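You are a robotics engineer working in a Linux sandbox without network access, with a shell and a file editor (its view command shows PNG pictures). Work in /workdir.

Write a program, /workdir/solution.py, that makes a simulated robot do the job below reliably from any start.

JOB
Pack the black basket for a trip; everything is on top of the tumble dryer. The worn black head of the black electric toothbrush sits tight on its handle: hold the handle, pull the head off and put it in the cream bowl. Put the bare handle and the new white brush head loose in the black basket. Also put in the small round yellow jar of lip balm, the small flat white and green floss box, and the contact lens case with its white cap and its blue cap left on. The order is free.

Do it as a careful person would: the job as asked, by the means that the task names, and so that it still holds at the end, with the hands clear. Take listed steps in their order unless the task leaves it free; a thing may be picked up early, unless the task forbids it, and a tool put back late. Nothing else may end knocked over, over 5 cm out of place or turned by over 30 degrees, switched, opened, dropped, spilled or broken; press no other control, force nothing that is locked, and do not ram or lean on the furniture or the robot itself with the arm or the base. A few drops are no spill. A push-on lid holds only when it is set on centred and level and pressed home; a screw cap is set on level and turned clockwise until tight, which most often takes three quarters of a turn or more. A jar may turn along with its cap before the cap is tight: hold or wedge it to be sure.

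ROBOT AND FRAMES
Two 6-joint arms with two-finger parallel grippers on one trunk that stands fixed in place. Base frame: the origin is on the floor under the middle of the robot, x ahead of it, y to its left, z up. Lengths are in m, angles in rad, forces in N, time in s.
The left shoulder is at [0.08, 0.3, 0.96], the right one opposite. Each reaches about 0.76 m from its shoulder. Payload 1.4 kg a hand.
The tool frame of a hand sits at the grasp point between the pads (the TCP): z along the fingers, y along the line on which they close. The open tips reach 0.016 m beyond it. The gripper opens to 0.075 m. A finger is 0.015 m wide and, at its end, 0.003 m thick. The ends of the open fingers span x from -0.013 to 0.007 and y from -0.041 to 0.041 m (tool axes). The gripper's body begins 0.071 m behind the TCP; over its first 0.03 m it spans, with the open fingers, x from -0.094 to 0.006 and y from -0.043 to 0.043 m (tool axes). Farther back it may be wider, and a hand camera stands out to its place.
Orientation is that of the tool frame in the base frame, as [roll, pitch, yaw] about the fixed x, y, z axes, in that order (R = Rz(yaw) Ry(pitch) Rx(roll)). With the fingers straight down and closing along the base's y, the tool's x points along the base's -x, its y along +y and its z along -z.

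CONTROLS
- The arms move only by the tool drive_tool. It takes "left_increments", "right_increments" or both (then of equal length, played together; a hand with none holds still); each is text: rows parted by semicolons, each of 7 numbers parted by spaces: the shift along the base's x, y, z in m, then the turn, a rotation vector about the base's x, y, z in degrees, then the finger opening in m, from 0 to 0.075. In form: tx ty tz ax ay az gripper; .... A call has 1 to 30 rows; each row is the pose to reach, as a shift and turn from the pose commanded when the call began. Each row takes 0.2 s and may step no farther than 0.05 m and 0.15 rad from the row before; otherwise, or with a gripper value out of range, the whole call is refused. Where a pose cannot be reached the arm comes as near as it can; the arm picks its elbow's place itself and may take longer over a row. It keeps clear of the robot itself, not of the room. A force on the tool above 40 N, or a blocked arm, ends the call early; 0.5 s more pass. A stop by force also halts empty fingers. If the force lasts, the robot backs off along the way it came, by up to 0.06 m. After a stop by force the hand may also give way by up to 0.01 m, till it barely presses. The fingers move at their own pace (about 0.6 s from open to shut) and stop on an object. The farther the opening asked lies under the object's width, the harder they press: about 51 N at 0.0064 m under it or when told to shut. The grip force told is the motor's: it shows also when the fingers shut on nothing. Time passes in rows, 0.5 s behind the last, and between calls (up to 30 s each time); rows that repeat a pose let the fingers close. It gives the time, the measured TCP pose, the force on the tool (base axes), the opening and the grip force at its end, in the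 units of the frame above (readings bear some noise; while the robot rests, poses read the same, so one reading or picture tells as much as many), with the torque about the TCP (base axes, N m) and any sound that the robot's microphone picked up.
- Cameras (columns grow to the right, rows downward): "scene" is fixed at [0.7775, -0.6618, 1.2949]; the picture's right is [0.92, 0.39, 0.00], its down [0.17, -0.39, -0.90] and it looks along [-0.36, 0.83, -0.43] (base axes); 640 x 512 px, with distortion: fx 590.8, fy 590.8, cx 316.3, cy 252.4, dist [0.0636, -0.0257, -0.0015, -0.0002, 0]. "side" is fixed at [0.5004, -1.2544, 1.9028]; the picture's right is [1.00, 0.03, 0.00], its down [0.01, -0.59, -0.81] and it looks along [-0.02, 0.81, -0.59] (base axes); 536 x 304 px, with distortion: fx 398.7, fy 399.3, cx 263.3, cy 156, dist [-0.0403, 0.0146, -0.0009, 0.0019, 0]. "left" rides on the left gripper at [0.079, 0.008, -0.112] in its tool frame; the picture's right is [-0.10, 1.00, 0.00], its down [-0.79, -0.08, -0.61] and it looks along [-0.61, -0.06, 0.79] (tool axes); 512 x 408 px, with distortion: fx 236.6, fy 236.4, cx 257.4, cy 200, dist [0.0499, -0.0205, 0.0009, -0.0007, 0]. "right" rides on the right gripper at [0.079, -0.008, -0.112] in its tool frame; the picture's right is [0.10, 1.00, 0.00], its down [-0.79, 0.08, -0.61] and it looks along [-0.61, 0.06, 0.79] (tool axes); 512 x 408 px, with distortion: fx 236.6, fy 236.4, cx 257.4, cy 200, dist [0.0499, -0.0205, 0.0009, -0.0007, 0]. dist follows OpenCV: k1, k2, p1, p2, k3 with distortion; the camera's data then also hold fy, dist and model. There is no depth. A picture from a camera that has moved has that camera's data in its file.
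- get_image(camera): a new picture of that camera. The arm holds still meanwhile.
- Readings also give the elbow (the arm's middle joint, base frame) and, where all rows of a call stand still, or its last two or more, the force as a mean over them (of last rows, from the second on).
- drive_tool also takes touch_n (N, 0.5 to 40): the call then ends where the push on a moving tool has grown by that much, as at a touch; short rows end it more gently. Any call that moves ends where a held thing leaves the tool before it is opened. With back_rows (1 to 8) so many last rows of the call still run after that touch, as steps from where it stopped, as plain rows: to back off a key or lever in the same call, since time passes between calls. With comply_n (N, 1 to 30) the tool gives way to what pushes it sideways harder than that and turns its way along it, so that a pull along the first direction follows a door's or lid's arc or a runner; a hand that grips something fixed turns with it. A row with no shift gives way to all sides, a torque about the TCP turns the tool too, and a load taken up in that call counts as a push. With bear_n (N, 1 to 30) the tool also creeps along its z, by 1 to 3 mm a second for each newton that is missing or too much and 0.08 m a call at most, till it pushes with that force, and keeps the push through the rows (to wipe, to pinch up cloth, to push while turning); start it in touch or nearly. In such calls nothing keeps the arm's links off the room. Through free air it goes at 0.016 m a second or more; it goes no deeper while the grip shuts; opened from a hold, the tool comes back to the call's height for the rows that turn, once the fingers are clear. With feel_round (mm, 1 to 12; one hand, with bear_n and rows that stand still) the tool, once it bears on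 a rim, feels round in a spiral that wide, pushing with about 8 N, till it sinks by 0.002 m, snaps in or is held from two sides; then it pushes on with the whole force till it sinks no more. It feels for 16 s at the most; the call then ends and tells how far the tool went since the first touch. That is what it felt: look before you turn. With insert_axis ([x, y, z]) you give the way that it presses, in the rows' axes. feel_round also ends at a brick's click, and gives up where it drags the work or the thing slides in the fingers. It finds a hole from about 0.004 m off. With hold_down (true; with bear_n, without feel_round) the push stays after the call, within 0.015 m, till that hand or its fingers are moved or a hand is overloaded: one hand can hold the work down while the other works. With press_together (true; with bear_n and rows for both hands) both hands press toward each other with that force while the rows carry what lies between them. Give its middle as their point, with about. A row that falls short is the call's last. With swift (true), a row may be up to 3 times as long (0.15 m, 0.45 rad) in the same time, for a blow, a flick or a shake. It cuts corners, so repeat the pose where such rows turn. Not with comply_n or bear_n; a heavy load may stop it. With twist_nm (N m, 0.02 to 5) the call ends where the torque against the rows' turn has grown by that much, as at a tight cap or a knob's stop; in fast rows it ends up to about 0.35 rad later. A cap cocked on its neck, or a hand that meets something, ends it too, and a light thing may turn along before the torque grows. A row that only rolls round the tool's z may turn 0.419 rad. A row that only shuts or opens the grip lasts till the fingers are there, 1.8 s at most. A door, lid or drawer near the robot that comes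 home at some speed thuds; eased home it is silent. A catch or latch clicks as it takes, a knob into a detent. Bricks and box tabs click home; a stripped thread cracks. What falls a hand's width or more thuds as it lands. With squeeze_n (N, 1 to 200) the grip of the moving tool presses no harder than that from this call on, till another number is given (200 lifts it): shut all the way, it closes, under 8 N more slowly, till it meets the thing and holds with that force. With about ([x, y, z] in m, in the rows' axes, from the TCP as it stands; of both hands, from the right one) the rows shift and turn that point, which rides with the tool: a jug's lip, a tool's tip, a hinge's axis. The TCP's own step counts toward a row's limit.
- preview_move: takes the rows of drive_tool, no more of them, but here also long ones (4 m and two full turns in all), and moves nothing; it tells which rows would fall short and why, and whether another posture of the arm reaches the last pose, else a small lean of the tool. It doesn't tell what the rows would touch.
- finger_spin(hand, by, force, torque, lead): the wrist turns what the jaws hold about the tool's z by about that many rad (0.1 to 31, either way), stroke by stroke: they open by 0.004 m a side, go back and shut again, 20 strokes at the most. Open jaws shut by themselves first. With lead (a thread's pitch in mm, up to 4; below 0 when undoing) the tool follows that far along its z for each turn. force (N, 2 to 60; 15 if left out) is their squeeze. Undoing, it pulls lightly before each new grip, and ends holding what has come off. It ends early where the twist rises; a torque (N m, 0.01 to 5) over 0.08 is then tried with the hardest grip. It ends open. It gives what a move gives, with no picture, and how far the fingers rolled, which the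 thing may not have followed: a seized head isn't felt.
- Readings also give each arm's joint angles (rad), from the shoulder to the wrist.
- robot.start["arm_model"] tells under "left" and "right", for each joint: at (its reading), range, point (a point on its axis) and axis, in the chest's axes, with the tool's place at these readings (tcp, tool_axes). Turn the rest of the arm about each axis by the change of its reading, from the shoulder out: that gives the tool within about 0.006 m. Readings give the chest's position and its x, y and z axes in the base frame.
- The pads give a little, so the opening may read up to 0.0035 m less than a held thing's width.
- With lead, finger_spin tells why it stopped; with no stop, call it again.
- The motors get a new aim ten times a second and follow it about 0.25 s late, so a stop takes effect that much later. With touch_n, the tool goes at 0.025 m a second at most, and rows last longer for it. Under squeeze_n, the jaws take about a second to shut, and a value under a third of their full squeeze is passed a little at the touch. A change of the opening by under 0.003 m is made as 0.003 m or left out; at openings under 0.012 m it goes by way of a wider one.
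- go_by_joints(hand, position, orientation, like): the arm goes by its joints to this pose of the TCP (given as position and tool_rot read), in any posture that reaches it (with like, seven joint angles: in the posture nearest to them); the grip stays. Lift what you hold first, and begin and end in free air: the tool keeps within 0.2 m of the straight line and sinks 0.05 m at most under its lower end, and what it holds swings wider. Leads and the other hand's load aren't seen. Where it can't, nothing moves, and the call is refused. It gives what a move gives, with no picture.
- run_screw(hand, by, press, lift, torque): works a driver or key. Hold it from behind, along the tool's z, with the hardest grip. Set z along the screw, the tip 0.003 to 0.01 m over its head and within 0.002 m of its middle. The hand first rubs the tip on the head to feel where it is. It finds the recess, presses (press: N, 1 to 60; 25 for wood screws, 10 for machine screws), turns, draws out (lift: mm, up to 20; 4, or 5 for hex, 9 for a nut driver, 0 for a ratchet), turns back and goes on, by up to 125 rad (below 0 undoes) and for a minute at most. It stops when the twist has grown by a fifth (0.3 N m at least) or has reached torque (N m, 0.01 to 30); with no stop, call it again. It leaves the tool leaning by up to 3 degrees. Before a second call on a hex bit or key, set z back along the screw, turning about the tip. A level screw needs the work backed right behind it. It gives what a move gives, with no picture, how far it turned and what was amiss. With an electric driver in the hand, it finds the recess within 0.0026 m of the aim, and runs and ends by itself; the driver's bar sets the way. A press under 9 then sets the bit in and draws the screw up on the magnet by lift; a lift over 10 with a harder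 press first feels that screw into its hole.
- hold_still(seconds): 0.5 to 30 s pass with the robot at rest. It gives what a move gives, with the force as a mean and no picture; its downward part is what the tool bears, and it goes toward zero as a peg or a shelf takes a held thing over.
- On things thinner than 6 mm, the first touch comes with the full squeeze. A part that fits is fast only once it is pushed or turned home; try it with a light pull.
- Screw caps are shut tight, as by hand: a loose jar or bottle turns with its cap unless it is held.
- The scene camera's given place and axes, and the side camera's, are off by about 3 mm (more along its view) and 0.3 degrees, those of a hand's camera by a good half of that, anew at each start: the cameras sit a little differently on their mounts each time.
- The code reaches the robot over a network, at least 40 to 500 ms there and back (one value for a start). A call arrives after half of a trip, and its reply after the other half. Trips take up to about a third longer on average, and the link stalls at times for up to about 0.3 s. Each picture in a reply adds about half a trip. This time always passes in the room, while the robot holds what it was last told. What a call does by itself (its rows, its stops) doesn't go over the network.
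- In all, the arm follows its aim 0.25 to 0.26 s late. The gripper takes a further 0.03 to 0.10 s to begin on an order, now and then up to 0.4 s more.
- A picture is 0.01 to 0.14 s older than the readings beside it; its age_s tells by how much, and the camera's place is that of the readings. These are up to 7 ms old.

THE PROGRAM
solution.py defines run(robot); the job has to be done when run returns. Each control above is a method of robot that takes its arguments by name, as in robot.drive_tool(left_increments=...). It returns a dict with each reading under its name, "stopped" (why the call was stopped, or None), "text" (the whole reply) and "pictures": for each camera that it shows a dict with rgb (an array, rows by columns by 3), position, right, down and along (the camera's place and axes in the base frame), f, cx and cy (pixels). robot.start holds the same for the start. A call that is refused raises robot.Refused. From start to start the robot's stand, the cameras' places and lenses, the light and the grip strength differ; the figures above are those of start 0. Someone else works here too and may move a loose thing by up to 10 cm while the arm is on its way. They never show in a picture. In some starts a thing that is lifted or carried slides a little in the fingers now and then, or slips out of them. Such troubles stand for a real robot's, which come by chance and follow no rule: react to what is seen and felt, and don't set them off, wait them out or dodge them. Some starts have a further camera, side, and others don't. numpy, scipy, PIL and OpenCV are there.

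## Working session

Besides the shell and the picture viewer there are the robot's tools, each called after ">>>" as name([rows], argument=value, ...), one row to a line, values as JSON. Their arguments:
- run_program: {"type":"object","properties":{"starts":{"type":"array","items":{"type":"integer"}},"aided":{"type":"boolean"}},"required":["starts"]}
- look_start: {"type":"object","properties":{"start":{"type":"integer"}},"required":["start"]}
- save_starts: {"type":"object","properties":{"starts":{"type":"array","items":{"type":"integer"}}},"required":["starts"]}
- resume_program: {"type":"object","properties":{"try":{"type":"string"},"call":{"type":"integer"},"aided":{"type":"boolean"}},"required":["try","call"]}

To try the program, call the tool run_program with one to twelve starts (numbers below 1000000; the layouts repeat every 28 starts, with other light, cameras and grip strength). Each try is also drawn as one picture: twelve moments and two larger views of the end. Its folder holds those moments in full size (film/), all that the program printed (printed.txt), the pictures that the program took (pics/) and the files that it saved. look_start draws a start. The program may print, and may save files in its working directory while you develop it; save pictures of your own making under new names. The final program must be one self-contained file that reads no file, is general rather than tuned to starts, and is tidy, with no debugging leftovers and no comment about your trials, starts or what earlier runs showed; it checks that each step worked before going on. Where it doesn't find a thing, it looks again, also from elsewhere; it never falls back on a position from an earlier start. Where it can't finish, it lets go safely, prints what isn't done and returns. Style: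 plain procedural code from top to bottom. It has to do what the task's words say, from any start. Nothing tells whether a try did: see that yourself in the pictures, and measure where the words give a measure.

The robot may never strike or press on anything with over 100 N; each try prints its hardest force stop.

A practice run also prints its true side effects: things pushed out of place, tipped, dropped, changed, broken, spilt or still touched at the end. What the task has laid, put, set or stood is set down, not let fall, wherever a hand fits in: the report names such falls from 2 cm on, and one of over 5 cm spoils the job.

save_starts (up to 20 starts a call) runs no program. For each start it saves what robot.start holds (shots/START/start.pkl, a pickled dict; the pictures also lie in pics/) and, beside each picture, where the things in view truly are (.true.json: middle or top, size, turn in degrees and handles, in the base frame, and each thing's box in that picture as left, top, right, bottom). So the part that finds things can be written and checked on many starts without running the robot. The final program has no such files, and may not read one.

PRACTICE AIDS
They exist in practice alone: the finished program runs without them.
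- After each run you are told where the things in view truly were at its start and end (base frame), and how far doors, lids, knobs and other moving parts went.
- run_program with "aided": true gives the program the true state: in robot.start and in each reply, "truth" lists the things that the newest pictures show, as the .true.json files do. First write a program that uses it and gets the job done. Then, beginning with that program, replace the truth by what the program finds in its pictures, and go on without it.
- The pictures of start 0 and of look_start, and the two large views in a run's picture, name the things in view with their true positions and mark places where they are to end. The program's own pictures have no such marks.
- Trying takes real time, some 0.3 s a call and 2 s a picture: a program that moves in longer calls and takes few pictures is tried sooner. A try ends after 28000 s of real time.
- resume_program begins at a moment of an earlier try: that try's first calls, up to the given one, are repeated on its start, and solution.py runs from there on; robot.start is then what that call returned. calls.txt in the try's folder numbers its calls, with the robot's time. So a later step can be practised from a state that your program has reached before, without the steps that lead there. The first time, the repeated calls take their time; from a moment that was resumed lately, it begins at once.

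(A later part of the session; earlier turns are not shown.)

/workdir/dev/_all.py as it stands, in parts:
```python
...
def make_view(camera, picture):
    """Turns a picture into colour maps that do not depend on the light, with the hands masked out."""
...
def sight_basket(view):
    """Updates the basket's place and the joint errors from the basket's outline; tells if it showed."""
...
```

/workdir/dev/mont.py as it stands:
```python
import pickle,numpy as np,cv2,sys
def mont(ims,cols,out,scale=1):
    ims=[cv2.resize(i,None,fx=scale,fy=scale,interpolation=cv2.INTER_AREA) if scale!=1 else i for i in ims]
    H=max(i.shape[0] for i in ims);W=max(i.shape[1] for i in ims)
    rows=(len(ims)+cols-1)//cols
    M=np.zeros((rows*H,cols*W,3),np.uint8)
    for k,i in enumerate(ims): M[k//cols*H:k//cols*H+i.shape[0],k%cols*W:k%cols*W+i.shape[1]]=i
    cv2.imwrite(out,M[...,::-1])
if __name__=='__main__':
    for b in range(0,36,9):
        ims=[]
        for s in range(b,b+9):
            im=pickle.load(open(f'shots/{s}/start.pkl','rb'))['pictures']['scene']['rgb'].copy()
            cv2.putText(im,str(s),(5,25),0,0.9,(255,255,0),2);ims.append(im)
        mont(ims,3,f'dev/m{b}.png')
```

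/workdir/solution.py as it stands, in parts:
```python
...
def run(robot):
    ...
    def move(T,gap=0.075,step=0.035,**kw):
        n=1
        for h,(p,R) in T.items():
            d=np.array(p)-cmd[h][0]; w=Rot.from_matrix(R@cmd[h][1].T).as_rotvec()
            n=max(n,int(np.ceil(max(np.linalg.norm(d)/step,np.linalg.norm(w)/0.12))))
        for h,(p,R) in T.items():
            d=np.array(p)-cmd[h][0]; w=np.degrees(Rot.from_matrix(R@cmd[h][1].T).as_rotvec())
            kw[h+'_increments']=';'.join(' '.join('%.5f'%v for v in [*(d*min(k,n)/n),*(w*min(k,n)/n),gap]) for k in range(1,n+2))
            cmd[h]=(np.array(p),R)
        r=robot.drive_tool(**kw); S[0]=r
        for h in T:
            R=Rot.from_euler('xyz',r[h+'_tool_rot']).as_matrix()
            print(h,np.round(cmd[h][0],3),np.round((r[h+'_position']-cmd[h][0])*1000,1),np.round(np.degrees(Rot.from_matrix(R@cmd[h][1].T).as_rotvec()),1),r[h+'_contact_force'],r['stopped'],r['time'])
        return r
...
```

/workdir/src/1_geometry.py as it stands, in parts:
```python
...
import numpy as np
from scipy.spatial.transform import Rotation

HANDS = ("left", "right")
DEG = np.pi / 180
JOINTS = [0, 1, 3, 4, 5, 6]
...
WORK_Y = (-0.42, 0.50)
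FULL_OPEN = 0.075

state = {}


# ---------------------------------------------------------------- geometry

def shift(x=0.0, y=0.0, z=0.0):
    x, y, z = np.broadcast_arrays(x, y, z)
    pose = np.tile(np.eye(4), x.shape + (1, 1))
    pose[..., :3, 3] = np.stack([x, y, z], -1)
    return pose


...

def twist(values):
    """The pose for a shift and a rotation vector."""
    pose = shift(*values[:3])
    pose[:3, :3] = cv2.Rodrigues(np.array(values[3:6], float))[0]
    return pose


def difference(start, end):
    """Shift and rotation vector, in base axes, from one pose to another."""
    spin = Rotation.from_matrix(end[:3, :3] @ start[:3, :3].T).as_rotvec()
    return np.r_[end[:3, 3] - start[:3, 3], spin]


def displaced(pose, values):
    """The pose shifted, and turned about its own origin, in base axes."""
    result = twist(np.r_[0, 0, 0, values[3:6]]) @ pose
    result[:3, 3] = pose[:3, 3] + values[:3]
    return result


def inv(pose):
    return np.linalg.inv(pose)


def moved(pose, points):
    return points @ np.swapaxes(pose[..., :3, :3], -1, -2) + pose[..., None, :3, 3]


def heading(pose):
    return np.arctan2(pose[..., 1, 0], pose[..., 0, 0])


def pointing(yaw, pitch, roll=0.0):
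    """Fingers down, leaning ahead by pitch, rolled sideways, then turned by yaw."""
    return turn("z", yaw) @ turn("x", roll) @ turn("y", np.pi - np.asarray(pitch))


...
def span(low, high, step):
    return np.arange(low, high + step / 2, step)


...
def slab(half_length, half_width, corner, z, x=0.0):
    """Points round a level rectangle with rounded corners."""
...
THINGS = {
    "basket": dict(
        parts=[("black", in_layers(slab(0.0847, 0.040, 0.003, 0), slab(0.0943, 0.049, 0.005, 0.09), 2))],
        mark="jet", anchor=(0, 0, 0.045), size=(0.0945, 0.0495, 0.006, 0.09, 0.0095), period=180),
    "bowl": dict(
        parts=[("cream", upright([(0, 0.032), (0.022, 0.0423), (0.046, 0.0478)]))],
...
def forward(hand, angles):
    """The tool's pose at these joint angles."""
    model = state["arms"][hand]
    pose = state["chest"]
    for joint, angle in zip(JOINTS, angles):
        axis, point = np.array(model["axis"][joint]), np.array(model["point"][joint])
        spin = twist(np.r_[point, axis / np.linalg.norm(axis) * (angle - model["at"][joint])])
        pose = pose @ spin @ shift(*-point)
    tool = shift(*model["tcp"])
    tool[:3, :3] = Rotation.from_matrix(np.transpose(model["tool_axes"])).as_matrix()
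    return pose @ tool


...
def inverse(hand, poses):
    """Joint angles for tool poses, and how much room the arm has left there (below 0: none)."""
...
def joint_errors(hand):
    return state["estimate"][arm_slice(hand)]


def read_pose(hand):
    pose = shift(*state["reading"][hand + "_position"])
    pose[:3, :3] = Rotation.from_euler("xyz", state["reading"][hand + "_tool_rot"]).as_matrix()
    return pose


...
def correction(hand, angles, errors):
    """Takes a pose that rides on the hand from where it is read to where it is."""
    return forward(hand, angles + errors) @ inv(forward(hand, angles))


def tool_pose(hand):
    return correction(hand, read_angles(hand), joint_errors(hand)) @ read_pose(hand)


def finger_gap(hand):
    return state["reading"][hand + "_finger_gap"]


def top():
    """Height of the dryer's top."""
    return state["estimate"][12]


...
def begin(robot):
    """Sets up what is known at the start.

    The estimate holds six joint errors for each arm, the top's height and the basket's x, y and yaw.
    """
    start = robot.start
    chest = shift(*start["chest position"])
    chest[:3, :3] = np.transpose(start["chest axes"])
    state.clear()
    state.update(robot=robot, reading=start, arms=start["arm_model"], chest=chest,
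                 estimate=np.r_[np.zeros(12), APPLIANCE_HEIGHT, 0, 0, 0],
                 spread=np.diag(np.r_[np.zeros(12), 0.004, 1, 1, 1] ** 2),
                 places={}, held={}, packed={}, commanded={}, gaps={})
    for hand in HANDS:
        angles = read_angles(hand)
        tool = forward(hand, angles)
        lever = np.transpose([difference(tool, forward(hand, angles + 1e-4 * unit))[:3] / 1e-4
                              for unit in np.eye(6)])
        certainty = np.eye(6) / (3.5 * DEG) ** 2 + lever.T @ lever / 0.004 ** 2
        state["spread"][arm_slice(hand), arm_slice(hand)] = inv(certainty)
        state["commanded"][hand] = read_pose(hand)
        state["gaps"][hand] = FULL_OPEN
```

View /workdir/dev/v.png

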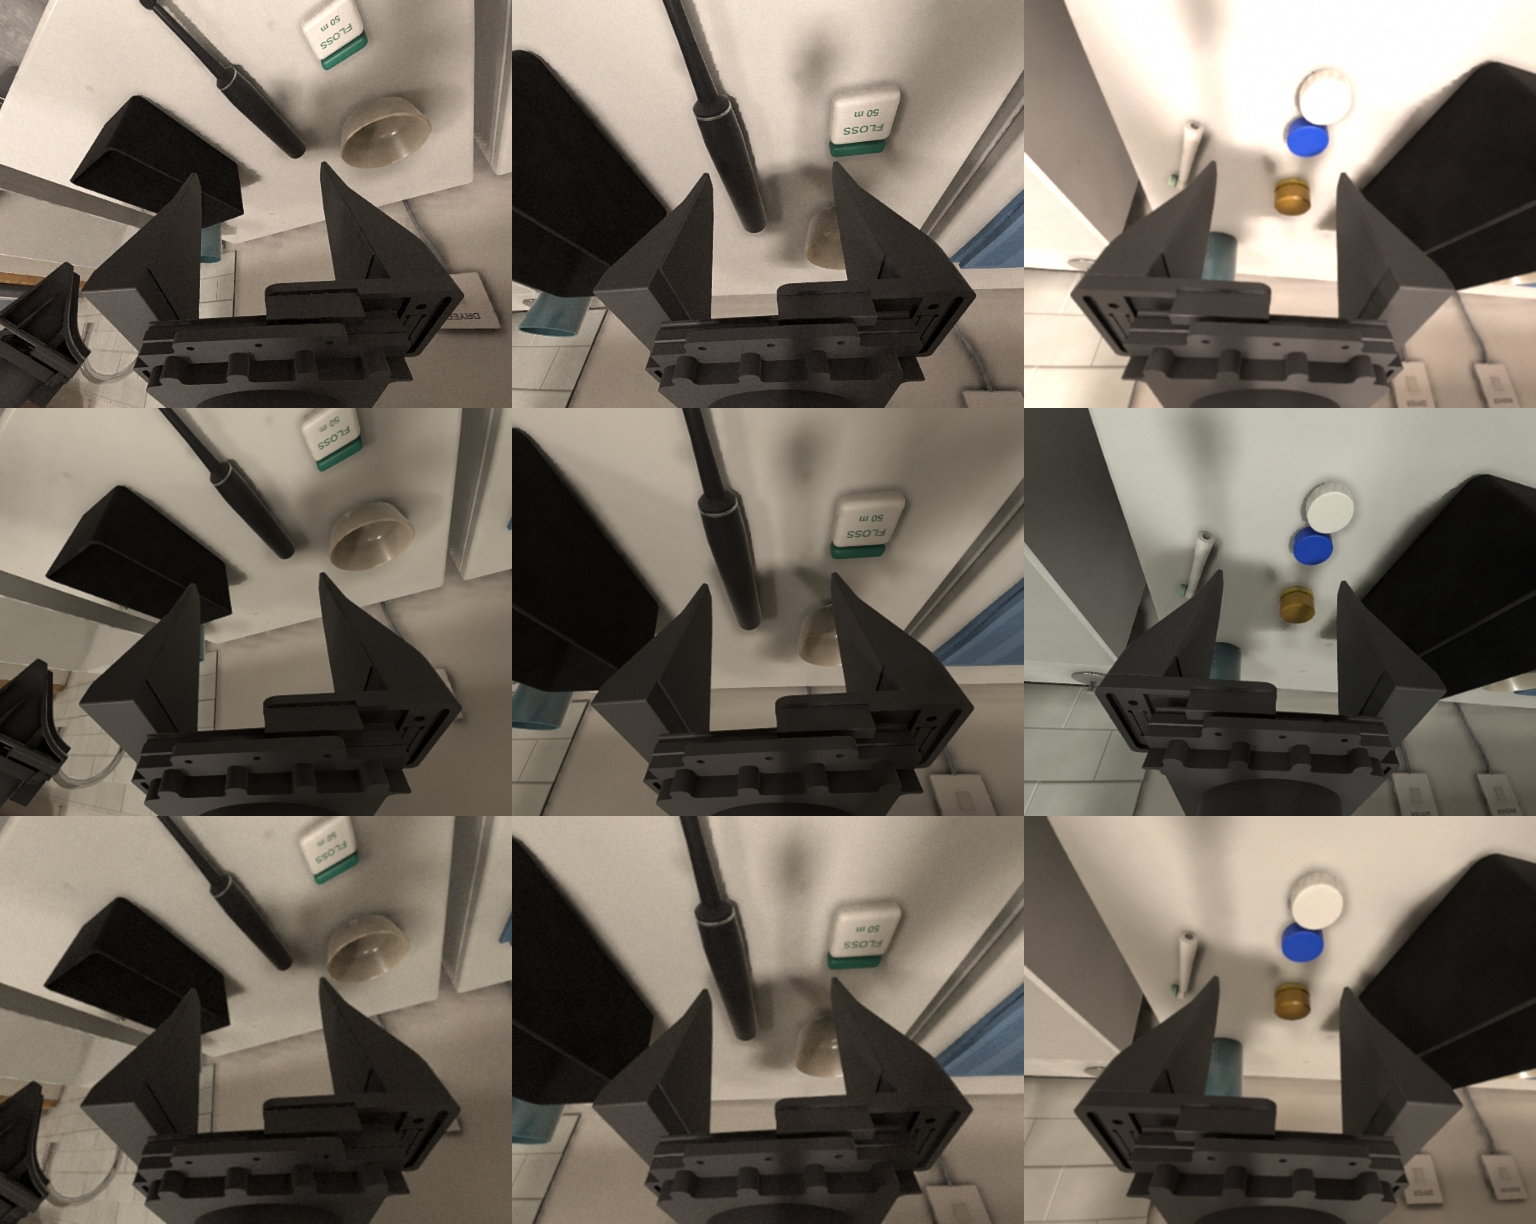

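```bash
cd /workdir && python - <<'E'
import re
s=open('src/1_geometry.py').read()
s=s.replace('''def twist(values):
    """The pose for a shift and a rotation vector."""
    pose = shift(*values[:3])
    pose[:3, :3] = cv2.Rodrigues(np.array(values[3:6], float))[0]
    return pose
''','''def twist(values):
    """The pose for a shift and a rotation vector."""
    values = np.asarray(values, float)
    pose = shift(values[..., 0], values[..., 1], values[..., 2])
    spins = Rotation.from_rotvec(values[..., 3:6].reshape(-1, 3).copy())
    pose[..., :3, :3] = spins.as_matrix().reshape(values.shape[:-1] + (3, 3))
    return pose
''')
s=s.replace('''    result = twist(np.r_[0, 0, 0, values[3:6]]) @ pose
    result[:3, 3] = pose[:3, 3] + values[:3]
    return result
''','''    result = twist(values) @ pose
    result[..., :3, 3] = pose[..., :3, 3] + np.asarray(values)[..., :3]
    return result
''')
s=s.replace('''    for joint, angle in zip(JOINTS, angles):
        axis, point = np.array(model["axis"][joint]), np.array(model["point"][joint])
        spin = twist(np.r_[point, axis / np.linalg.norm(axis) * (angle - model["at"][joint])])
        pose = pose @ spin @ shift(*-point)
''','''    for joint, angle in zip(JOINTS, np.moveaxis(angles, -1, 0)):
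        axis, point = np.array(model["axis"][joint]), np.array(model["point"][joint])
        spin = np.multiply.outer(angle - model["at"][joint], np.r_[0, 0, 0, axis / np.linalg.norm(axis)])
        pose = pose @ twist(spin + np.r_[point, 0, 0, 0]) @ shift(*-point)
''')
open('src/1_geometry.py','w').write(s)
E
cat > src/3_motion.py <<'E'
# ---------------------------------------------------------------- keeping clear

def shell(layers, spacing):
    """Points on a body whose layers are given as z, lowest x, highest x, lowest y and highest y."""
    points = []
    for lower, upper in zip(layers, layers[1:]):
        for z, x0, x1, y0, y1 in np.linspace(lower, upper, int((lower[0] - upper[0]) / spacing) + 2):
            corners = np.array([(x0, y0, z), (x1, y0, z), (x1, y1, z), (x0, y1, z), (x0, y0, z)])
            for start, end in zip(corners, corners[1:]):
                points.append(np.linspace(start, end, int(np.linalg.norm(end - start) / spacing) + 1, endpoint=False))
    return np.unique(np.concatenate(points).round(5), axis=0)


FINGER = shell([(0.016, -0.008, 0.007, 0, 0.003), (-0.018, -0.03, 0.008, 0, 0.007),
                (-0.053, -0.075, 0.008, 0, 0.024), (-0.071, -0.08, 0.008, 0, 0.024)], 0.011)
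HOUSING = np.concatenate([
    shell([(-0.071, -0.094, 0.006, -0.043, 0.043), (-0.1, -0.094, 0.006, -0.043, 0.043)], 0.016),
    shell([(-0.13, -0.11, 0.0, -0.05, 0.05), (-0.23, -0.11, 0.0, -0.05, 0.05)], 0.04),
    shell([(-0.105, 0.0, 0.06, -0.008, 0.008), (-0.12, 0.0, 0.06, -0.008, 0.008)], 0.017),
    shell([(-0.098, 0.06, 0.1, -0.022, 0.022), (-0.135, 0.06, 0.1, -0.022, 0.022)], 0.015)])


def hand_points(gap):
    finger = FINGER + [0, gap / 2, 0]
    return np.concatenate([finger, finger * [1, -1, 1], HOUSING])


def thing_points(name):
    """Points on the box round a thing, with its rounded corners."""
    length, width, corner, height, _ = THINGS[name]["size"]
    ring = slab(length, width, corner, 0, THINGS[name].get("middle", 0))[::3]
    ring = np.concatenate([np.linspace(start, end, int(np.linalg.norm(end - start) / 0.015) + 1, endpoint=False)
                           for start, end in zip(ring, np.roll(ring, -1, 0))])
    return np.concatenate([ring, ring + [0, 0, height]])


def distance_to(name, pose, points):
    """How far points are from a thing; the basket and the bowl are hollow."""
    length, width, corner, height, taper = THINGS[name]["size"]
    x, y, z = moved(inv(pose).astype(np.float32), points).T
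    x, y = np.abs(x - THINGS[name].get("middle", 0)) - length + corner, np.abs(y) - width + corner
    side = np.hypot(np.maximum(x, 0), np.maximum(y, 0)) + np.minimum(np.maximum(x, y), 0) - corner
    if taper:
        side = np.maximum(side - 0.004, -side - WALL - taper * np.clip(1 - z / height, 0, 1))
    return np.hypot(np.maximum(side, 0), np.maximum(z - height, 0)) + np.minimum(np.maximum(side, z - height), 0)


def clearance(poses, points, things):
    """For each pose, how far the points that ride on it stay from these things (FAR at the most)."""
    cloud = moved(poses.astype(np.float32), points.astype(np.float32))
    least = np.full(cloud.shape[:-1], FAR, np.float32)
    for name, pose in things.items():
        box = moved(pose, thing_points(name))
        low, high = box.min(0) - FAR, box.max(0) + FAR
        near = cloud[..., 2] < high[2]
        for axis in (0, 1):
            near &= (cloud[..., axis] > low[axis]) & (cloud[..., axis] < high[axis])
        least[near] = np.minimum(least[near], distance_to(name, pose, cloud[near]))
    return least.min(-1)


def apart(poses, points, others):
    """For each pose, how far the points that ride on it stay from other points (2 FAR at the most)."""
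    return np.minimum(cKDTree(others).query(moved(poses, points), distance_upper_bound=2 * FAR)[0].min(-1), 2 * FAR)


def lowest(poses, points):
    """For each pose, how high the lowest of its points is over the top."""
    return (poses[..., 2, :3] @ points.T).min(-1) + poses[..., 2, 3] - top()


def obstacles(*apart_from):
    return {name: pose for name, pose in state["places"].items() if name not in apart_from}


def load_points(hand):
    """Points of what the hand holds, in the tool's frame."""
    if hand not in state["held"]:
        return np.zeros((0, 3))
    name, grip = state["held"][hand]
    return moved(grip, thing_points(name))


def other_hand(hand):
    return HANDS[hand == "left"]


def body_of(hand):
    """Points of a hand and its load, where they are now."""
    return moved(tool_pose(hand), np.concatenate([hand_points(finger_gap(hand)), load_points(hand)]))


def best_of(merit, low, high, count=300, rounds=7):
    """The values between low and high with the highest merit, and that merit, by ever closer sampling."""
    random = np.random.default_rng(0)
    low, high = np.array(low, float), np.array(high, float)
    values = random.uniform(low, high, (3 * count, len(low)))
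    merits = merit(*values.T)
    for width in 0.16 * 0.68 ** np.arange(rounds):
        kept = np.argsort(-merits)[:count // 15]
        fresh = values[random.choice(kept, count)] + width * (high - low) * random.normal(size=(count, len(low)))
        fresh = np.clip(fresh, low, high)
        values, merits = np.concatenate([values[kept], fresh]), np.r_[merits[kept], merit(*fresh.T)]
    return values[merits.argmax()], merits.max()


def shortfall(value, wanted):
    return np.maximum(wanted - value, 0)


# ---------------------------------------------------------------- moving

def bearing(hand, poses):
    """The direction from the shoulder to these poses."""
    shoulder = moved(state["chest"], np.array(state["arms"][hand]["point"][:1]))[0]
    return np.arctan2(poses[..., 1, 3] - shoulder[1], poses[..., 0, 3] - shoulder[0])


def leaned_out(hand, poses, angles):
    """The poses with the fingers turned away from the shoulder by these angles."""
    way = bearing(hand, poses)
    zero = np.zeros(np.broadcast(way, angles).shape)
    return displaced(poses, np.stack([zero, zero, zero, angles * np.sin(way), -angles * np.cos(way), zero], -1))


def within_reach(hand, poses):
    """The poses, leaned out just as far as the arm needs it, and the room that it then has."""
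    options = leaned_out(hand, poses[:, None], span(0, 50, 1.5) * DEG)
    room = inverse(hand, options)[1]
    choice = np.minimum(room, 0).argmax(1)
    return options[np.arange(len(poses)), choice], room[np.arange(len(poses)), choice]


def between(start, end, step):
    """Poses from start (left out) to end, a row apart."""
    change = difference(start, end)
    count = int(max(np.linalg.norm(change[:3]) / step, np.linalg.norm(change[3:]) / ROW_TURN)) + 1
    return list(displaced(start, np.outer(np.arange(1, count + 1) / count, change)))


def as_read(hand, pose):
    """What the arm reads when its tool truly is at this pose."""
    return inv(correction(hand, inverse(hand, pose)[0] - joint_errors(hand), joint_errors(hand))) @ pose


def play(rows, **options):
    """Drives the hands through lists of commanded poses; tells why the robot stopped early, or None."""
    count = max(map(len, rows.values()))
    for first in range(0, count, 24):
        batch = {hand: [poses[min(row, len(poses) - 1)] for row in range(first, min(first + 24, count))]
                 for hand, poses in rows.items()}
        for hand, poses in batch.items():
            changes = [difference(state["commanded"][hand], pose) / np.repeat([1, DEG], 3) for pose in poses]
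            options[hand + "_increments"] = "; ".join(
                " ".join(f"{value:.5f}" for value in (*change, state["gaps"][hand])) for change in changes)
        state["reading"] = state["robot"].drive_tool(**options)
        for hand, poses in batch.items():
            if state["reading"]["stopped"]:
                way = [state["commanded"][hand]] + poses
                way = np.concatenate([between(start, end, 0.001) for start, end in zip(way, way[1:])])
                poses = [min(way, key=lambda pose: apartness(pose, read_pose(hand)))]
            state["commanded"][hand] = poses[-1]
        if state["reading"]["stopped"]:
            return state["reading"]["stopped"]
    return None


def apartness(start, end):
    """One length for how far two poses differ; a radian counts as 0.1 m."""
    return np.linalg.norm(difference(start, end) * np.repeat([1, 0.1], 3))


def follow(hand, path, step=ROW_STEP, **options):
    """Moves a hand through true poses."""
    rows = [state["commanded"][hand]]
    for pose in path:
        rows += between(rows[-1], as_read(hand, pose), step)
    return play({hand: rows[1:]}, **options)


def nudge(hand, change, step=ROW_STEP, **options):
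    """Shifts and turns the commanded pose of a hand."""
    start = state["commanded"][hand]
    return play({hand: between(start, displaced(start, change), step)}, **options)


def settle(hand, goal, tries=2, **options):
    """Makes up for what the soft joints leave of a move."""
    for _ in range(tries):
        miss = difference(tool_pose(hand), goal)
        if np.linalg.norm(miss[:3]) < 0.0015 or np.linalg.norm(miss[:3]) > 0.03 or nudge(hand, miss, **options):
            break


def set_gap(hand, gap, **options):
    state["gaps"][hand] = float(np.clip(gap, 0, FULL_OPEN))
    return play({hand: [state["commanded"][hand]] * 2}, **options)


def route(hand, goal):
    """The lowest way to the goal, up, across and down, that keeps clear; or else the clearest."""
    start = tool_pose(hand)
    ends = inverse(hand, np.array([start, goal]))[0]
    count = len(between(start, goal, ROW_STEP)) + 1
    count = max(count, int(np.abs(ends[1] - ends[0]).max() / ROW_TURN) + 2)
    across = forward(hand, np.linspace(*ends, count))
    across[:, :3, 3] = np.linspace(start[:3, 3], goal[:3, 3], count)
    points = np.concatenate([hand_points(max(finger_gap(hand), state["gaps"][hand])), load_points(hand)])
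    best, best_margin = None, -np.inf
    for level in span(min(start[2, 3], goal[2, 3]), top() + 0.25, 0.015):
        raised = across.copy()
        raised[:, 2, 3] = np.maximum(raised[:, 2, 3], level)
        path = [start] + between(start, raised[0], 0.02) + list(raised) + between(raised[-1], goal, 0.02)
        path, room = within_reach(hand, np.array(path))
        free = np.min([clearance(path, points, obstacles()), lowest(path, points) + 0.005,
                       apart(path, points, body_of(other_hand(hand))) - 0.01], 0)
        to_ends = np.linalg.norm(path[:, None, :2, 3] - [start[:2, 3], goal[:2, 3]], axis=-1)
        wanted = np.minimum(0.02, (free[[0, -1]] - 0.003 + 0.4 * to_ends).min(1))
        margin = min((free - wanted).min(), room.min() / 5 + 0.01)
        if margin > best_margin:
            best, best_margin = path[1:], margin
        if margin >= 0:
            break
    return best, best_margin


def travel(hand, goal):
    """Takes a hand to a pose in free air; tells why it stopped early, or None."""
    path, margin = route(hand, goal)
    log("travel", hand, len(path), "margin", margin, "top", path[:, 2, 3].max())  #D
    return follow(hand, path, 0.045)


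E
python - <<'E'
s=open('/workdir/src/1_geometry.py').read()
s=s.replace('''from scipy.spatial.transform import Rotation
''','''from scipy.spatial import cKDTree
from scipy.spatial.transform import Rotation
''').replace('''FULL_OPEN = 0.075
''','''FULL_OPEN = 0.075
ROW_STEP = 0.025
ROW_TURN = 0.12
FAR = 0.03
WALL = 0.003
''')
open('/workdir/src/1_geometry.py','w').write(s)
E
cat > dev/harness.py <<'E'


# ---- development harness
import pickle as _pk, time as _tm, traceback as _tb
_LOG = []
_OUT = []
def _fmt(v):
    if isinstance(v, (float, np.floating)): return f"{v:.4g}" if abs(v) > 1 else f"{v:.4f}"
    if isinstance(v, np.ndarray):
        if v.shape == (4, 4):
            R = v[:3, :3]
            return f"<{v[0,3]:.3f},{v[1,3]:.3f},{v[2,3]:.3f}|{np.degrees(np.arctan2(-R[0,1],R[1,1])):.0f},{np.degrees(np.arctan2(R[2,0],-R[2,2])):.0f},{np.degrees(np.arcsin(R[2,1])):.0f}>" if R[2,2] < 0.3 else f"({v[0,3]:.3f},{v[1,3]:.3f},{v[2,3]:.3f}|{np.degrees(heading(v)):.0f},t{np.degrees(np.arccos(min(R[2,2],1))):.0f})"
        return np.array2string(v.round(4), separator=',', suppress_small=True, max_line_width=300).replace(' ', '')
    return str(v)
def log(*a):
    _OUT.append(f"[{len(_LOG)} t{state['reading'].get('time',0):.0f}] " + " ".join(map(_fmt, a)))
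class _Wrap:
    def __init__(s, r): s.r = r; s.start = r.start; s.Refused = r.Refused; s.truth = r.start.get('truth')
    def __getattr__(s, n):
        f = getattr(s.r, n)
        def g(**k):
            o = f(**k)
            snap = {key: _pk.loads(_pk.dumps(state[key])) for key in state if key not in ('robot', 'trace', 'views')}
            _LOG.append((n, k, o, snap))
            if o.get('stopped'): log('STOP', o['stopped'][:160])
            if 'truth' in o: s.truth = o['truth']
            return o
        return g
def truth(name):
    return next((t for t in state['robot'].truth or [] if t['name'] == name), None)
_run = run
def run(robot):
    t0 = _tm.process_time()
    try:
        _run(_Wrap(robot))
    except Exception:
        print(_tb.format_exc()[-900:]); _OUT.append(_tb.format_exc())
    _OUT.append(f"cpu {_tm.process_time()-t0:.0f}")
    open('log.txt', 'w').write("\n".join(_OUT) + "\n")
    _pk.dump((robot.start, _LOG), open('log.pkl', 'wb'))
E
cat > dev/build.py <<'E'
import glob,sys
files=sorted(glob.glob('/workdir/src/[0-9]_*.py'))
src=''.join(open(f).read() for f in files)
mode=sys.argv[1] if len(sys.argv)>1 else 'dev'
if mode=='final':
    src=''.join(l for l in src.splitlines(True) if not l.rstrip().endswith('#D')).rstrip()+'\n'
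else:
    if mode!='dev': src+=open(mode).read()
    src+=open('/workdir/dev/harness.py').read()
compile(src,'solution.py','exec')
open('/workdir/solution.py','w').write(src)
print(len(src.splitlines()),'lines')
E
cat > dev/expA.py <<'E'
def look(hand):
    view = make_view(hand, state["robot"].get_image(camera=hand)["pictures"][hand])
    ok = sight_basket(view)
    log("look", hand, ok, state["estimate"][12:])
    return view
def tb():
    t = truth("black brush basket")
    return np.array([*t["centre"], t["yaw"]]) if t else None
def run(robot):
    begin(robot)
    h = "left"
    look(h)
    for p in [shift(.40, .25, 1.02) @ pointing(-30*DEG, 20*DEG), shift(.44, .22, 1.0) @ pointing(-55*DEG, 25*DEG), shift(.36, .14, 1.02) @ pointing(-10*DEG, 15*DEG)]:
        travel(h, p); look(h)
    B = state["places"]["basket"]
    for gap in (0.075, 0.065, 0.055, 0.045, 0.035):
        set_gap(h, gap)
        B = state["places"]["basket"]
        up = B @ shift(-0.035, 0, 0.125) @ pointing(0, 20*DEG)
        follow(h, [up]); settle(h, up); look(h)
        B = state["places"]["basket"]
        up = B @ shift(-0.0, 0, 0.10) @ pointing(0, 15*DEG)
        follow(h, [up]); settle(h, up)
        log("room", inverse(h, up)[1], "at", inv(B) @ tool_pose(h))
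        r = nudge(h, np.r_[0, 0, -0.085, 0, 0, 0], 0.005, touch_n=4)
        if gap == 0.075: log(state["reading"]["text"])
        robot.get_image(camera=h)
        log("GAP", gap, inv(B) @ tool_pose(h), state["reading"][h + "_contact_force"], tb())
        follow(h, [up])
    set_gap(h, 0.012)
    B = state["places"]["basket"]
    up = B @ shift(0.065, 0, 0.10) @ pointing(0, 25*DEG)
    follow(h, [up]); settle(h, up)
    for z in (0.07, 0.06, 0.05, 0.04, 0.03):
        p = B @ shift(0.065, 0, z) @ pointing(0, 15*DEG)
        follow(h, [p], 0.01); settle(h, p); robot.get_image(camera=h)
        log("PLATE", inv(B) @ tool_pose(h), inverse(h, p)[1], state["reading"][h + "_contact_force"], tb())
    follow(h, [up])
    p = shift(.40, .25, 1.02) @ pointing(-30*DEG, 20*DEG)
    travel(h, p)
    log(robot.preview_move(left_increments="0 0 0.01 0 0 0 0.02")["text"])
    nudge(h, np.r_[0.22, 0.0, 0.05, 0, 0, 0])
    log(state["reading"]["text"], state["commanded"][h], read_pose(h))
    nudge(h, np.r_[-0.22, 0.0, 0, 0, 0, 0])
    log(state["commanded"][h], read_pose(h))
E
python dev/build.py dev/expA.py
```

```text
919 lines
```

>>> run_program(starts=[1], aided=true)

```text
start 1: the program ran to its end; ended at 19 s after 16 calls; force stops 0; side effects: none; picture: runs/005_start1/film.png
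truly, at the start (base frame, m): electric toothbrush middle [0.506, 0.22, 0.866], turned -90.0 degrees; black brush basket top [0.48, 0.08, 0.853], turned 0.0 degrees; lip balm jar middle [0.54, -0.03, 0.863], turned -90.0 degrees; sealed floss box middle [0.47, 0.32, 0.858], turned -90.0 degrees; new brush head middle [0.519, -0.131, 0.856], turned 0.0 degrees; worn brush head middle [0.389, 0.22, 0.865], turned -90.0 degrees; tumble dryer water tank middle [0.378, 0.308, 0.768], slid to 0.0 (shut 0.0, open 0.2); lather bowl middle [0.6, 0.32, 0.873], turned -90.0 degrees; tumble dryer program dial middle [0.296, 0.125, 0.776], turned to 0.0 degrees (shut 0.0, open 315.0); black brush basket middle [0.48, 0.08, 0.895], turned 0.0 degrees; white lens case cap middle [0.434, -0.04, 0.86], turned 0.0 degrees; blue lens case cap middle [0.466, -0.04, 0.86], turned 0.0 degrees; blue hand towel middle [0.581, 0.585, 0.858], its own corners [[0.428, 0.484, 0.855], [0.728, 0.484, 0.854], [0.729, 0.492, 0.863], [0.431, 0.493, 0.864]], 58% lying open; tooth mug middle [0.7, -0.1, 0.898], turned -90.0 degrees; plug middle [0.844, -0.31, 0.873], turned -90.0 degrees
truly, at the end (base frame, m): electric toothbrush middle [0.506, 0.22, 0.866], turned -90.0 degrees; black brush basket top [0.48, 0.08, 0.853], turned 0.0 degrees; lip balm jar middle [0.54, -0.03, 0.863], turned -90.0 degrees; sealed floss box middle [0.47, 0.32, 0.858], turned -90.0 degrees; contact lens case middle [0.45, -0.04, 0.856], turned 0.0 degrees; new brush head middle [0.519, -0.131, 0.856], turned 0.0 degrees; black brush basket middle [0.48, 0.08, 0.895], turned 0.0 degrees; blue lens case cap middle [0.466, -0.04, 0.86], turned 0.0 degrees; white lens case cap middle [0.434, -0.04, 0.86], turned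 0.0 degrees; worn brush head middle [0.389, 0.22, 0.865], turned -90.0 degrees; tumble dryer program dial middle [0.296, 0.125, 0.776], turned to 0.0 degrees (shut 0.0, open 315.0); lather bowl middle [0.6, 0.32, 0.873], turned -90.0 degrees; tooth mug middle [0.7, -0.1, 0.898], turned -90.0 degrees; tumble dryer water tank middle [0.378, 0.308, 0.768], slid to 0.0 (shut 0.0, open 0.2); plug middle [0.844, -0.31, 0.873], turned -90.0 degrees
truly, parts that move: tumble dryer water tank slides from 0 (shut) to 200 (open) mm: 0 at the start, 0 to 0 on the way, 0 at the end; tumble dryer program dial turns from 0 (shut) to 315 (open) degrees: 0 at the start, 0 to 0 on the way, 0 at the end; tumble dryer start button slides from 0 (shut) to 2 (open) mm: -0 at the start, -0 to -0 on the way, -0 at the end; tumble dryer power button slides from 0 (shut) to 2 (open) mm: -0 at the start, -0 to -0 on the way, -0 at the end
Traceback (most recent call last):
  File "solution.py", line 914, in run
    _run(_Wrap(robot))
    ~~~~^^^^^^^^^^^^^^
  File "solution.py", line 862, in run
    log("GAP", gap, inv(B) @ tool_pose(h), state["reading"][h + "_contact_force"], tb())
                                                                                   ~~^^
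  File "solution.py", line 842, in tb
    return np.array([*t["centre"], t["yaw"]]) if t else None
                      ~^^^^^^^^^^
KeyError: 'centre'
```

```bash
cd /workdir && cat runs/005_start1/log.txt | cut -c1-900; python -c "
import pickle
st,L=pickle.load(open('runs/005_start1/log.pkl','rb'))
print([t for t in L[-1][2]['truth'] if 'basket' in t['name']])"
```

```text
[1 t0] look left False [0.85,0.,0.,0.]
[1 t0] travel left 9 margin 0.0083 top 1.02
[3 t3] look left True [0.8477,0.475,0.0775,-0.023]
[3 t3] travel left 7 margin 0.0100 top 1.019
[5 t6] look left True [0.8482,0.4823,0.0811,0.0243]
[5 t6] travel left 12 margin 0.0100 top 1.02
[7 t10] look left True [0.8488,0.4868,0.0821,0.0198]
[11 t14] look left True [0.8498,0.4894,0.0822,0.0201]
[14 t18] room 0.0514 at <-0.001,-0.000,0.099|0,-15,0>
[15 t18] STOP stopped in row 2 (left hand): the force on the tool changed by as much as was asked; the commanded pose now lies on the row's line, as far along as the tool got
[15 t19] time: 18.8
left_position: [0.4799, 0.086, 0.9477]
left_tool_rot: [3.105, 0.211, 3.117]
left_contact_force: [-0.2, -0.6, 0.3]
left_ft_torque: [0.02, -0.01, 0.04]
left_finger_gap: 0.075
left_finger_force: 0.1
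left_joint angles: [0.475, 0.888, 0.0, 0.66, 1.419, 1.696, 0.445]
left_elbow: [0.26, 0.197, 1.127]
right_position: [0.3978, -0.303, 0.8846]
right_tool_rot: [-3.136, 0.005, 3.142]
right_contact_force: [0.9, -0.1, 0.0]
right_ft_torque: [0.01, -0.02, 0.0]
right_finger_gap: 0.075
right_finger_force: 0.0
right_joint angles: [-0.005, 0.466, 0.0, 1.628, 1.042, 1.576, -0.005]
right_elbow: [0.1989, -0.301, 1.1961]
left joints allow a turn about the tool's z of: [2.618, -1.571]
chest position: [0.0001, -0.0, 0.9601]
chest axes: [[1.0, 0.0, 0.0], [0.0, 1.0, 0.0], [0.0, 0.0, 1.0]]
stopped in row 2 (left hand): the force on the tool changed by as much as was asked; the commanded pose now lies on the row's line, as far along as the tool got
Traceback (most recent call last):
  File "solution.py", line 914, in run
    _run(_Wrap(robot))
    ~~~~^^^^^^^^^^^^^^
  File "solution.py", line 862, in run
    log("GAP", gap, inv(B) @ tool_pose(h), state["reading"][h + "_contact_force"], tb())
                                                                                   ~~^^
  File "solution.py", line 842, in tb
    return np.array([*t["centre"], t["yaw"]]) if t else None
                      ~^^^^^^^^^^
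KeyError: 'centre'

cpu 2
[{'name': 'black brush basket', 'top': [0.48, 0.08, 0.853], 'size': [0.164, 0.074], 'yaw': 0.0}, {'name': 'black brush basket', 'centre': [0.48, 0.08, 0.895], 'size': [0.19, 0.1, 0.09], 'yaw': 0.0, 'tilt': 0, 'foot_top_z': [0.85, 0.94]}]
```

```bash
cd /workdir && python - <<'E'
s=open('dev/harness.py').read()
s=s.replace("np.arctan2(R[2,0],-R[2,2])","np.arctan2(-R[2,0],-R[2,2])").replace("if t['name'] == name)","if t['name'] == name and 'centre' in t)").replace("o['stopped'][:160]","o['stopped'][11:75]")
open('dev/harness.py','w').write(s)
s=open('dev/expA.py').read()
s=s.replace('''        r = nudge(h, np.r_[0, 0, -0.085, 0, 0, 0], 0.005, touch_n=4)
        if gap == 0.075: log(state["reading"]["text"])
''','''        for i in range(4):
            z0 = tool_pose(h)[2, 3]
            r = nudge(h, np.r_[0, 0, top() + 0.022 - z0, 0, 0, 0], 0.005, touch_n=4)
            log("  went", z0 - tool_pose(h)[2, 3], state["reading"][h + "_contact_force"])
            if not r or (i and z0 - tool_pose(h)[2, 3] < 0.002): break
''')
open('dev/expA.py','w').write(s)
E
python dev/build.py dev/expA.py
```

```text
922 lines
```

>>> run_program(starts=[1], aided=true)

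```text
start 1: the program ran to its end; ended at 92 s after 87 calls; force stops 0; side effects: none; picture: runs/006_start1/film.png
truly, at the start (base frame, m): electric toothbrush middle [0.506, 0.22, 0.866], turned -90.0 degrees; black brush basket top [0.48, 0.08, 0.853], turned 0.0 degrees; lip balm jar middle [0.54, -0.03, 0.863], turned -90.0 degrees; sealed floss box middle [0.47, 0.32, 0.858], turned -90.0 degrees; new brush head middle [0.519, -0.131, 0.856], turned 0.0 degrees; worn brush head middle [0.389, 0.22, 0.865], turned -90.0 degrees; tumble dryer water tank middle [0.378, 0.308, 0.768], slid to 0.0 (shut 0.0, open 0.2); lather bowl middle [0.6, 0.32, 0.873], turned -90.0 degrees; tumble dryer program dial middle [0.296, 0.125, 0.776], turned to 0.0 degrees (shut 0.0, open 315.0); black brush basket middle [0.48, 0.08, 0.895], turned 0.0 degrees; white lens case cap middle [0.434, -0.04, 0.86], turned 0.0 degrees; blue lens case cap middle [0.466, -0.04, 0.86], turned 0.0 degrees; blue hand towel middle [0.581, 0.585, 0.858], its own corners [[0.428, 0.484, 0.855], [0.728, 0.484, 0.854], [0.729, 0.492, 0.863], [0.431, 0.493, 0.864]], 58% lying open; tooth mug middle [0.7, -0.1, 0.898], turned -90.0 degrees; plug middle [0.844, -0.31, 0.873], turned -90.0 degrees
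truly, at the end (base frame, m): electric toothbrush middle [0.506, 0.22, 0.866], turned -90.0 degrees; black brush basket top [0.48, 0.08, 0.853], turned 0.0 degrees; lip balm jar middle [0.54, -0.03, 0.863], turned -90.0 degrees; sealed floss box middle [0.47, 0.32, 0.858], turned -90.0 degrees; new brush head middle [0.519, -0.131, 0.856], turned 0.0 degrees; worn brush head middle [0.389, 0.22, 0.865], turned -90.0 degrees; white lens case cap middle [0.434, -0.04, 0.86], turned 0.0 degrees; blue lens case cap middle [0.466, -0.04, 0.86], turned 0.0 degrees; black brush basket middle [0.48, 0.08, 0.895], turned 0.0 degrees; lather bowl middle [0.6, 0.32, 0.873], turned -90.0 degrees; tumble dryer water tank middle [0.378, 0.308, 0.768], slid to 0.0 (shut 0.0, open 0.2); tooth mug middle [0.7, -0.1, 0.898], turned -90.0 degrees; tumble dryer program dial middle [0.296, 0.125, 0.776], turned to 0.0 degrees (shut 0.0, open 315.0); plug middle [0.844, -0.31, 0.873], turned -90.0 degrees
truly, parts that move: tumble dryer water tank slides from 0 (shut) to 200 (open) mm: 0 at the start, 0 to 0 on the way, 0 at the end; tumble dryer program dial turns from 0 (shut) to 315 (open) degrees: 0 at the start, 0 to 0 on the way, 0 at the end; tumble dryer start button slides from 0 (shut) to 2 (open) mm: -0 at the start, -0 to -0 on the way, -0 at the end; tumble dryer power button slides from 0 (shut) to 2 (open) mm: -0 at the start, -0 to -0 on the way, -0 at the end
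```

```bash
cd /workdir && grep -v "^right_\|^chest\|STOP\|look" runs/006_start1/log.txt | cut -c1-400
```

```text
[1 t0] travel left 9 margin 0.0083 top 1.02
[3 t4] travel left 7 margin 0.0100 top 1.02
[5 t6] travel left 12 margin 0.0100 top 1.02
[14 t18] room 0.0527 at <-0.001,-0.000,0.100|-0,15,0>
[15 t19]   went -0.0011 [-4.2, 2.7, -1.3]
[16 t20]   went -0.0019 [5.8, -3.1, 2.6]
[17 t20] GAP 0.0750 <-0.000,0.000,0.103|-0,14,0> [5.8, -3.1, 2.6] [0.48,0.08,0.895,0.]
[24 t28] room 0.0309 at <0.001,-0.001,0.099|-0,15,-0>
[25 t29]   went 0.0024 [4.1, -3.3, 1.7]
[26 t30]   went 0.0023 [-6.7, 2.9, -4.0]
[27 t31]   went 0.0011 [-3.2, 1.7, -1.8]
[28 t31] GAP 0.0650 <0.000,-0.000,0.093|-0,15,0> [-3.2, 1.7, -1.8] [0.48,0.08,0.895,0.]
[37 t40] room 0.0292 at <0.000,-0.000,0.098|0,15,0>
[38 t41]   went -0.0035 [-3.8, 3.1, -1.3]
[39 t42]   went -0.0009 [-2.7, 1.1, -1.4]
[40 t42] GAP 0.0550 <0.001,-0.001,0.102|0,15,0> [-2.7, 1.1, -1.4] [0.48,0.08,0.895,0.]
[49 t51] room 0.0282 at <0.001,-0.001,0.107|-0,16,-0>
[50 t52]   went 0.0021 [-7.9, 3.3, -3.0]
[51 t54]   went 0.0031 [-1.1, 0.6, -0.6]
[52 t55]   went 0.0015 [0.5, -1.2, 0.0]
[53 t55] GAP 0.0450 <0.001,-0.001,0.100|-0,15,-0> [0.5, -1.2, 0.0] [0.48,0.08,0.895,0.]
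[62 t64] room 0.0272 at <0.002,-0.000,0.100|-0,15,-0>
[63 t65]   went 0.0015 [2.3, -1.1, 0.4]
[64 t66]   went 0.0005 [-0.4, -0.5, 0.0]
[65 t66] GAP 0.0350 <0.002,-0.001,0.098|-0,15,-0> [-0.4, -0.5, 0.0] [0.48,0.08,0.895,0.]
[74 t75] PLATE <0.060,0.003,0.086|0,24,1> -0.3594 [1.0, -0.7, -1.5] [0.48,0.08,0.895,0.]
[76 t77] PLATE <0.058,0.007,0.115|1,42,0> -0.3238 [4.5, -3.2, 1.1] [0.48,0.08,0.895,0.]
[78 t78] PLATE <0.050,0.010,0.101|1,41,1> -0.2897 [-9.1, 5.3, -2.7] [0.48,0.08,0.895,0.]
[80 t80] PLATE <0.056,0.007,0.102|1,42,0> -0.2572 [-0.9, 0.8, 1.6] [0.48,0.08,0.895,0.]
[82 t81] PLATE <0.056,0.007,0.094|1,42,0> -0.2264 [1.0, 0.1, 2.7] [0.48,0.08,0.895,0.]
[83 t82] travel left 12 margin 0.0100 top 1.02
[85 t86] every row is in reach
[86 t89] time: 88.9
left_position: [0.5715, 0.256, 1.1073]
left_tool_rot: [3.122, 0.752, 2.6]
left_contact_force: [2.8, -0.7, 2.1]
left_ft_torque: [0.02, 0.1, 0.02]
left_finger_gap: 0.012
left_finger_force: 0.1
left_joint angles: [0.01, 0.764, 0.0, 0.332, 1.358, 1.236, -0.401]
left_elbow: [0.263, 0.2979, 1.1511]
left hand out of reach, approached as far as the arm can: row 9 (row 9: the arm can't take that pose from this posture; short by 0.01 m and 0.0 rad)
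left joints allow a turn about the tool's z of: [0.175, 0.0]
[87 t92] <0.390,0.251,1.068|-32,17,-1> <0.356,0.257,1.116|-30,45,2>
cpu 3
```

```bash
cd /workdir && cat > dev/calls.py <<'E'
from lib import *
run,a,b=sys.argv[1],int(sys.argv[2]),int(sys.argv[3])
st,L=pickle.load(open(glob.glob(f'/workdir/runs/{run}*/log.pkl')[0],'rb'))
np.set_printoptions(suppress=True,linewidth=200,precision=1)
for i in range(a-1,min(b,len(L))):
    n,k,o,sn=L[i]
    if n!='drive_tool': print(i+1,n);continue
    for h in S.HANDS:
        if h+'_increments' not in k: continue
        rows=[np.array(r.split(),float) for r in k[h+'_increments'].split(';')]
        S.state.update(sn);p0=S.read_pose(h);S.state['reading']=o;p1=S.read_pose(h)
        c=L[i+1][3]['commanded'][h] if i+1<len(L) else p1
        print(i+1,h[0],f"t{o['time']}",len(rows),'ask',rows[-1][:3]*1e3,'went',S.difference(p0,p1)[:3]*1e3,'lag',S.difference(p1,c)*np.repeat([1e3,57.3],3),'F',o[h+'_contact_force'],'g',o[h+'_finger_gap'],o[h+'_finger_force'],'q3',o[h+'_joint angles'][3],{x:k[x] for x in k if 'incr' not in x} or '',(o['stopped'] or '')[8:30])
E
cd dev; python calls.py 006 12 18; python calls.py 006 22 28; python calls.py 006 70 76; python calls.py 006 86 87
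```

```text
12 get_image
13 l t17.0 2 ask [ 34.1   3.  -19.6] went [ 34.3   1.6 -18.9] lag [-0.2  1.4 -5.   0.2  1.  -0.1] F [7.4, -5.2, 3.5] g 0.075 0.0 q3 0.702  
14 l t17.9 1 ask [-0.1  1.4 -5.1] went [-1.   1.2 -5.3] lag [ 0.7  1.6 -4.8  0.2  0.6 -0.1] F [-12.5, 5.9, -3.8] g 0.075 0.0 q3 0.686  
15 l t19.2 16 ask [  0.    0.  -77.6] went [0.1 0.  1.1] lag [ 0.6  1.6 -6.9  0.2  0.6 -0.1] F [-4.2, 2.7, -1.3] g 0.075 0.1 q3 0.668 {'touch_n': 4} in row 3 (left hand): 
16 l t20.3 16 ask [  0.    0.  -78.7] went [0.4 0.5 1.9] lag [ 0.2  1.1 -9.7  0.1  0.4 -0.1] F [5.8, -3.1, 2.6] g 0.075 0.0 q3 0.637 {'touch_n': 4} in row 2 (left hand): 
17 get_image
18 l t21.6 1 ask [ 0.1 -1.4  7.1] went [ 0.2 -1.6  4.4] lag [ 0.1  1.3 -7.1  0.1 -0.3  0.2] F [-2.7, 1.6, -1.6] g 0.075 0.0 q3 0.602  
22 l t25.6 2 ask [ 34.4   0.  -23.5] went [ 30.5   0.8 -14. ] lag [ 3.8 -0.8 -8.4 -0.4 -0.5 -0.2] F [-6.8, 2.6, -2.7] g 0.0651 0.0 q3 0.6  
23 l t26.6 1 ask [ 3.7 -0.7 -8.3] went [  5.8  -2.  -10.5] lag [ 1.7  0.5 -6.2 -0.2 -0.1 -0. ] F [6.8, -3.8, 2.2] g 0.0651 0.1 q3 0.674  
24 l t27.5 1 ask [-2.   1.2  2. ] went [-1.   0.3  1.1] lag [ 0.6  1.4 -5.3 -0.   0.2  0.2] F [2.2, -2.0, 1.0] g 0.0651 0.0 q3 0.667  
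25 l t28.6 16 ask [  0.    0.  -77.1] went [ 0.1  0.1 -2.4] lag [ 0.5  1.3 -3.9 -0.1 -0.1  0.2] F [4.1, -3.3, 1.7] g 0.0651 0.1 q3 0.682 {'touch_n': 4} in row 2 (left hand): 
26 l t29.6 15 ask [  0.    0.  -74.6] went [-0.6  0.3 -2.2] lag [ 1.1  1.  -2.7 -0.3 -0.2  0.2] F [-6.7, 2.9, -4.0] g 0.0651 0.0 q3 0.689 {'touch_n': 4} in row 1 (left hand): 
27 l t30.7 15 ask [  0.    0.  -72.4] went [-0.2  0.2 -1.1] lag [ 1.3  0.8 -2.5 -0.3 -0.3  0.2] F [-3.2, 1.7, -1.8] g 0.0651 0.1 q3 0.695 {'touch_n': 4} in row 2 (left hand): 
28 get_image
70 l t72.4 1 ask [10.7 -2.5  7.8] went [ 9.  -1.9 -4.7] lag [31.3  1.2  2.5  0.4 -4.4  0.1] F [1.4, -1.5, -1.5] g 0.012 0.1 q3 0.26  
71 l t73.4 4 ask [-30.   -2.9 -20.1] went [ 0.1  0.1 -2.2] lag [  1.2  -1.8 -15.4  -0.8   9.    0.3] F [2.3, -1.2, -1.8] g 0.012 0.1 q3 0.271  
72 l t74.3 2 ask [  1.5  -0.7 -15.6] went [-1.6  0.8 -2.4] lag [  4.3  -3.3 -28.6  -1.7  17.4   0.2] F [4.4, -1.9, -0.6] g 0.012 0.0 q3 0.295  
73 l t75.3 2 ask [  3.1  -1.5 -13.1] went [-1.4  1.1  2.7] lag [  8.8  -6.  -44.4  -2.4  26.    0.1] F [1.0, -0.7, -1.5] g 0.012 0.0 q3 0.377  
74 get_image
75 l t77.0 3 ask [-4.8  2.4 18.8] went [ 0.6  3.3 26.7] lag [  3.5  -6.8 -52.2  -1.2  27.5  -0.3] F [4.5, -3.2, 1.1] g 0.012 0.1 q3 1.232  
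76 get_image
86 l t88.9 10 ask [220.   0.  50.] went [185.2  -0.6  41.5] lag [ 38.5  -5.3 -39.6  12.2  23.3  -1.6] F [2.8, -0.7, 2.1] g 0.012 0.1 q3 0.332  
87 l t91.5 9 ask [-220.    0.    0.] went [-215.     1.1    8.8] lag [0. 0. 0. 0. 0. 0.] F [1.5, 0.3, 4.5] g 0.012 0.0 q3 1.665  
```

```bash
cd /workdir && python - <<'E'
s=open('src/3_motion.py').read()
s=s.replace('''            if state["reading"]["stopped"]:
                way = [state["commanded"][hand]] + poses
                way = np.concatenate([between(start, end, 0.001) for start, end in zip(way, way[1:])])
                poses = [min(way, key=lambda pose: apartness(pose, read_pose(hand)))]
            state["commanded"][hand] = poses[-1]
''','''            cut_short = state["reading"]["stopped"] or "out of reach" in state["reading"]["text"]
            state["commanded"][hand] = read_pose(hand) if cut_short else poses[-1]
''')
a=s.index('def apartness');b=s.index('def follow')
s=s[:a]+s[b:]
open('src/3_motion.py','w').write(s)
s=open('dev/expA.py').read()
a=s.index('    for gap in (0.075')
s=s[:a]+'''    for gap in (0.075, 0.06, 0.045):
        set_gap(h, gap)
        B = state["places"]["basket"]
        up = B @ shift(-0.035, 0, 0.125) @ pointing(0, 20*DEG)
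        follow(h, [up]); settle(h, up); look(h)
        B = state["places"]["basket"]
        up = B @ shift(-0.01, 0, 0.09) @ pointing(0, 15*DEG)
        follow(h, [up]); settle(h, up)
        for i in range(10):
            z0 = tool_pose(h)[2, 3]
            miss = difference(tool_pose(h), up); miss[2] = -0.007
            r = nudge(h, miss)
            log("GAP", gap, inv(B) @ tool_pose(h), z0 - tool_pose(h)[2, 3], state["reading"][h + "_contact_force"], finger_gap(h))
            if difference(state["commanded"][h], read_pose(h))[2] > 0.016: break
        robot.get_image(camera=h); log(tb())
        follow(h, [up])
    set_gap(h, 0.012)
    up = B @ shift(-0.035, 0, 0.125) @ pointing(0, 20*DEG)
    follow(h, [up])
    up = B @ shift(-0.04, -0.02, 0.115) @ pointing(-70*DEG, 5*DEG)
    travel(h, up); look(h)
    B = state["places"]["basket"]
    up = B @ shift(-0.04, -0.03, 0.10) @ pointing(-90*DEG, 0*DEG)
    follow(h, [up]); settle(h, up)
    for z in (0.08, 0.07, 0.06, 0.05, 0.04, 0.03):
        p = B @ shift(-0.04, -0.03, z) @ pointing(-90*DEG, 0*DEG)
        follow(h, [p], 0.01); settle(h, p, 1); robot.get_image(camera=h)
        log("PLATE", inv(B) @ tool_pose(h), inverse(h, p)[1], state["reading"][h + "_contact_force"], tb())
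    follow(h, [up])
'''
open('dev/expA.py','w').write(s)
E
python dev/build.py dev/expA.py
```

```text
910 lines
```

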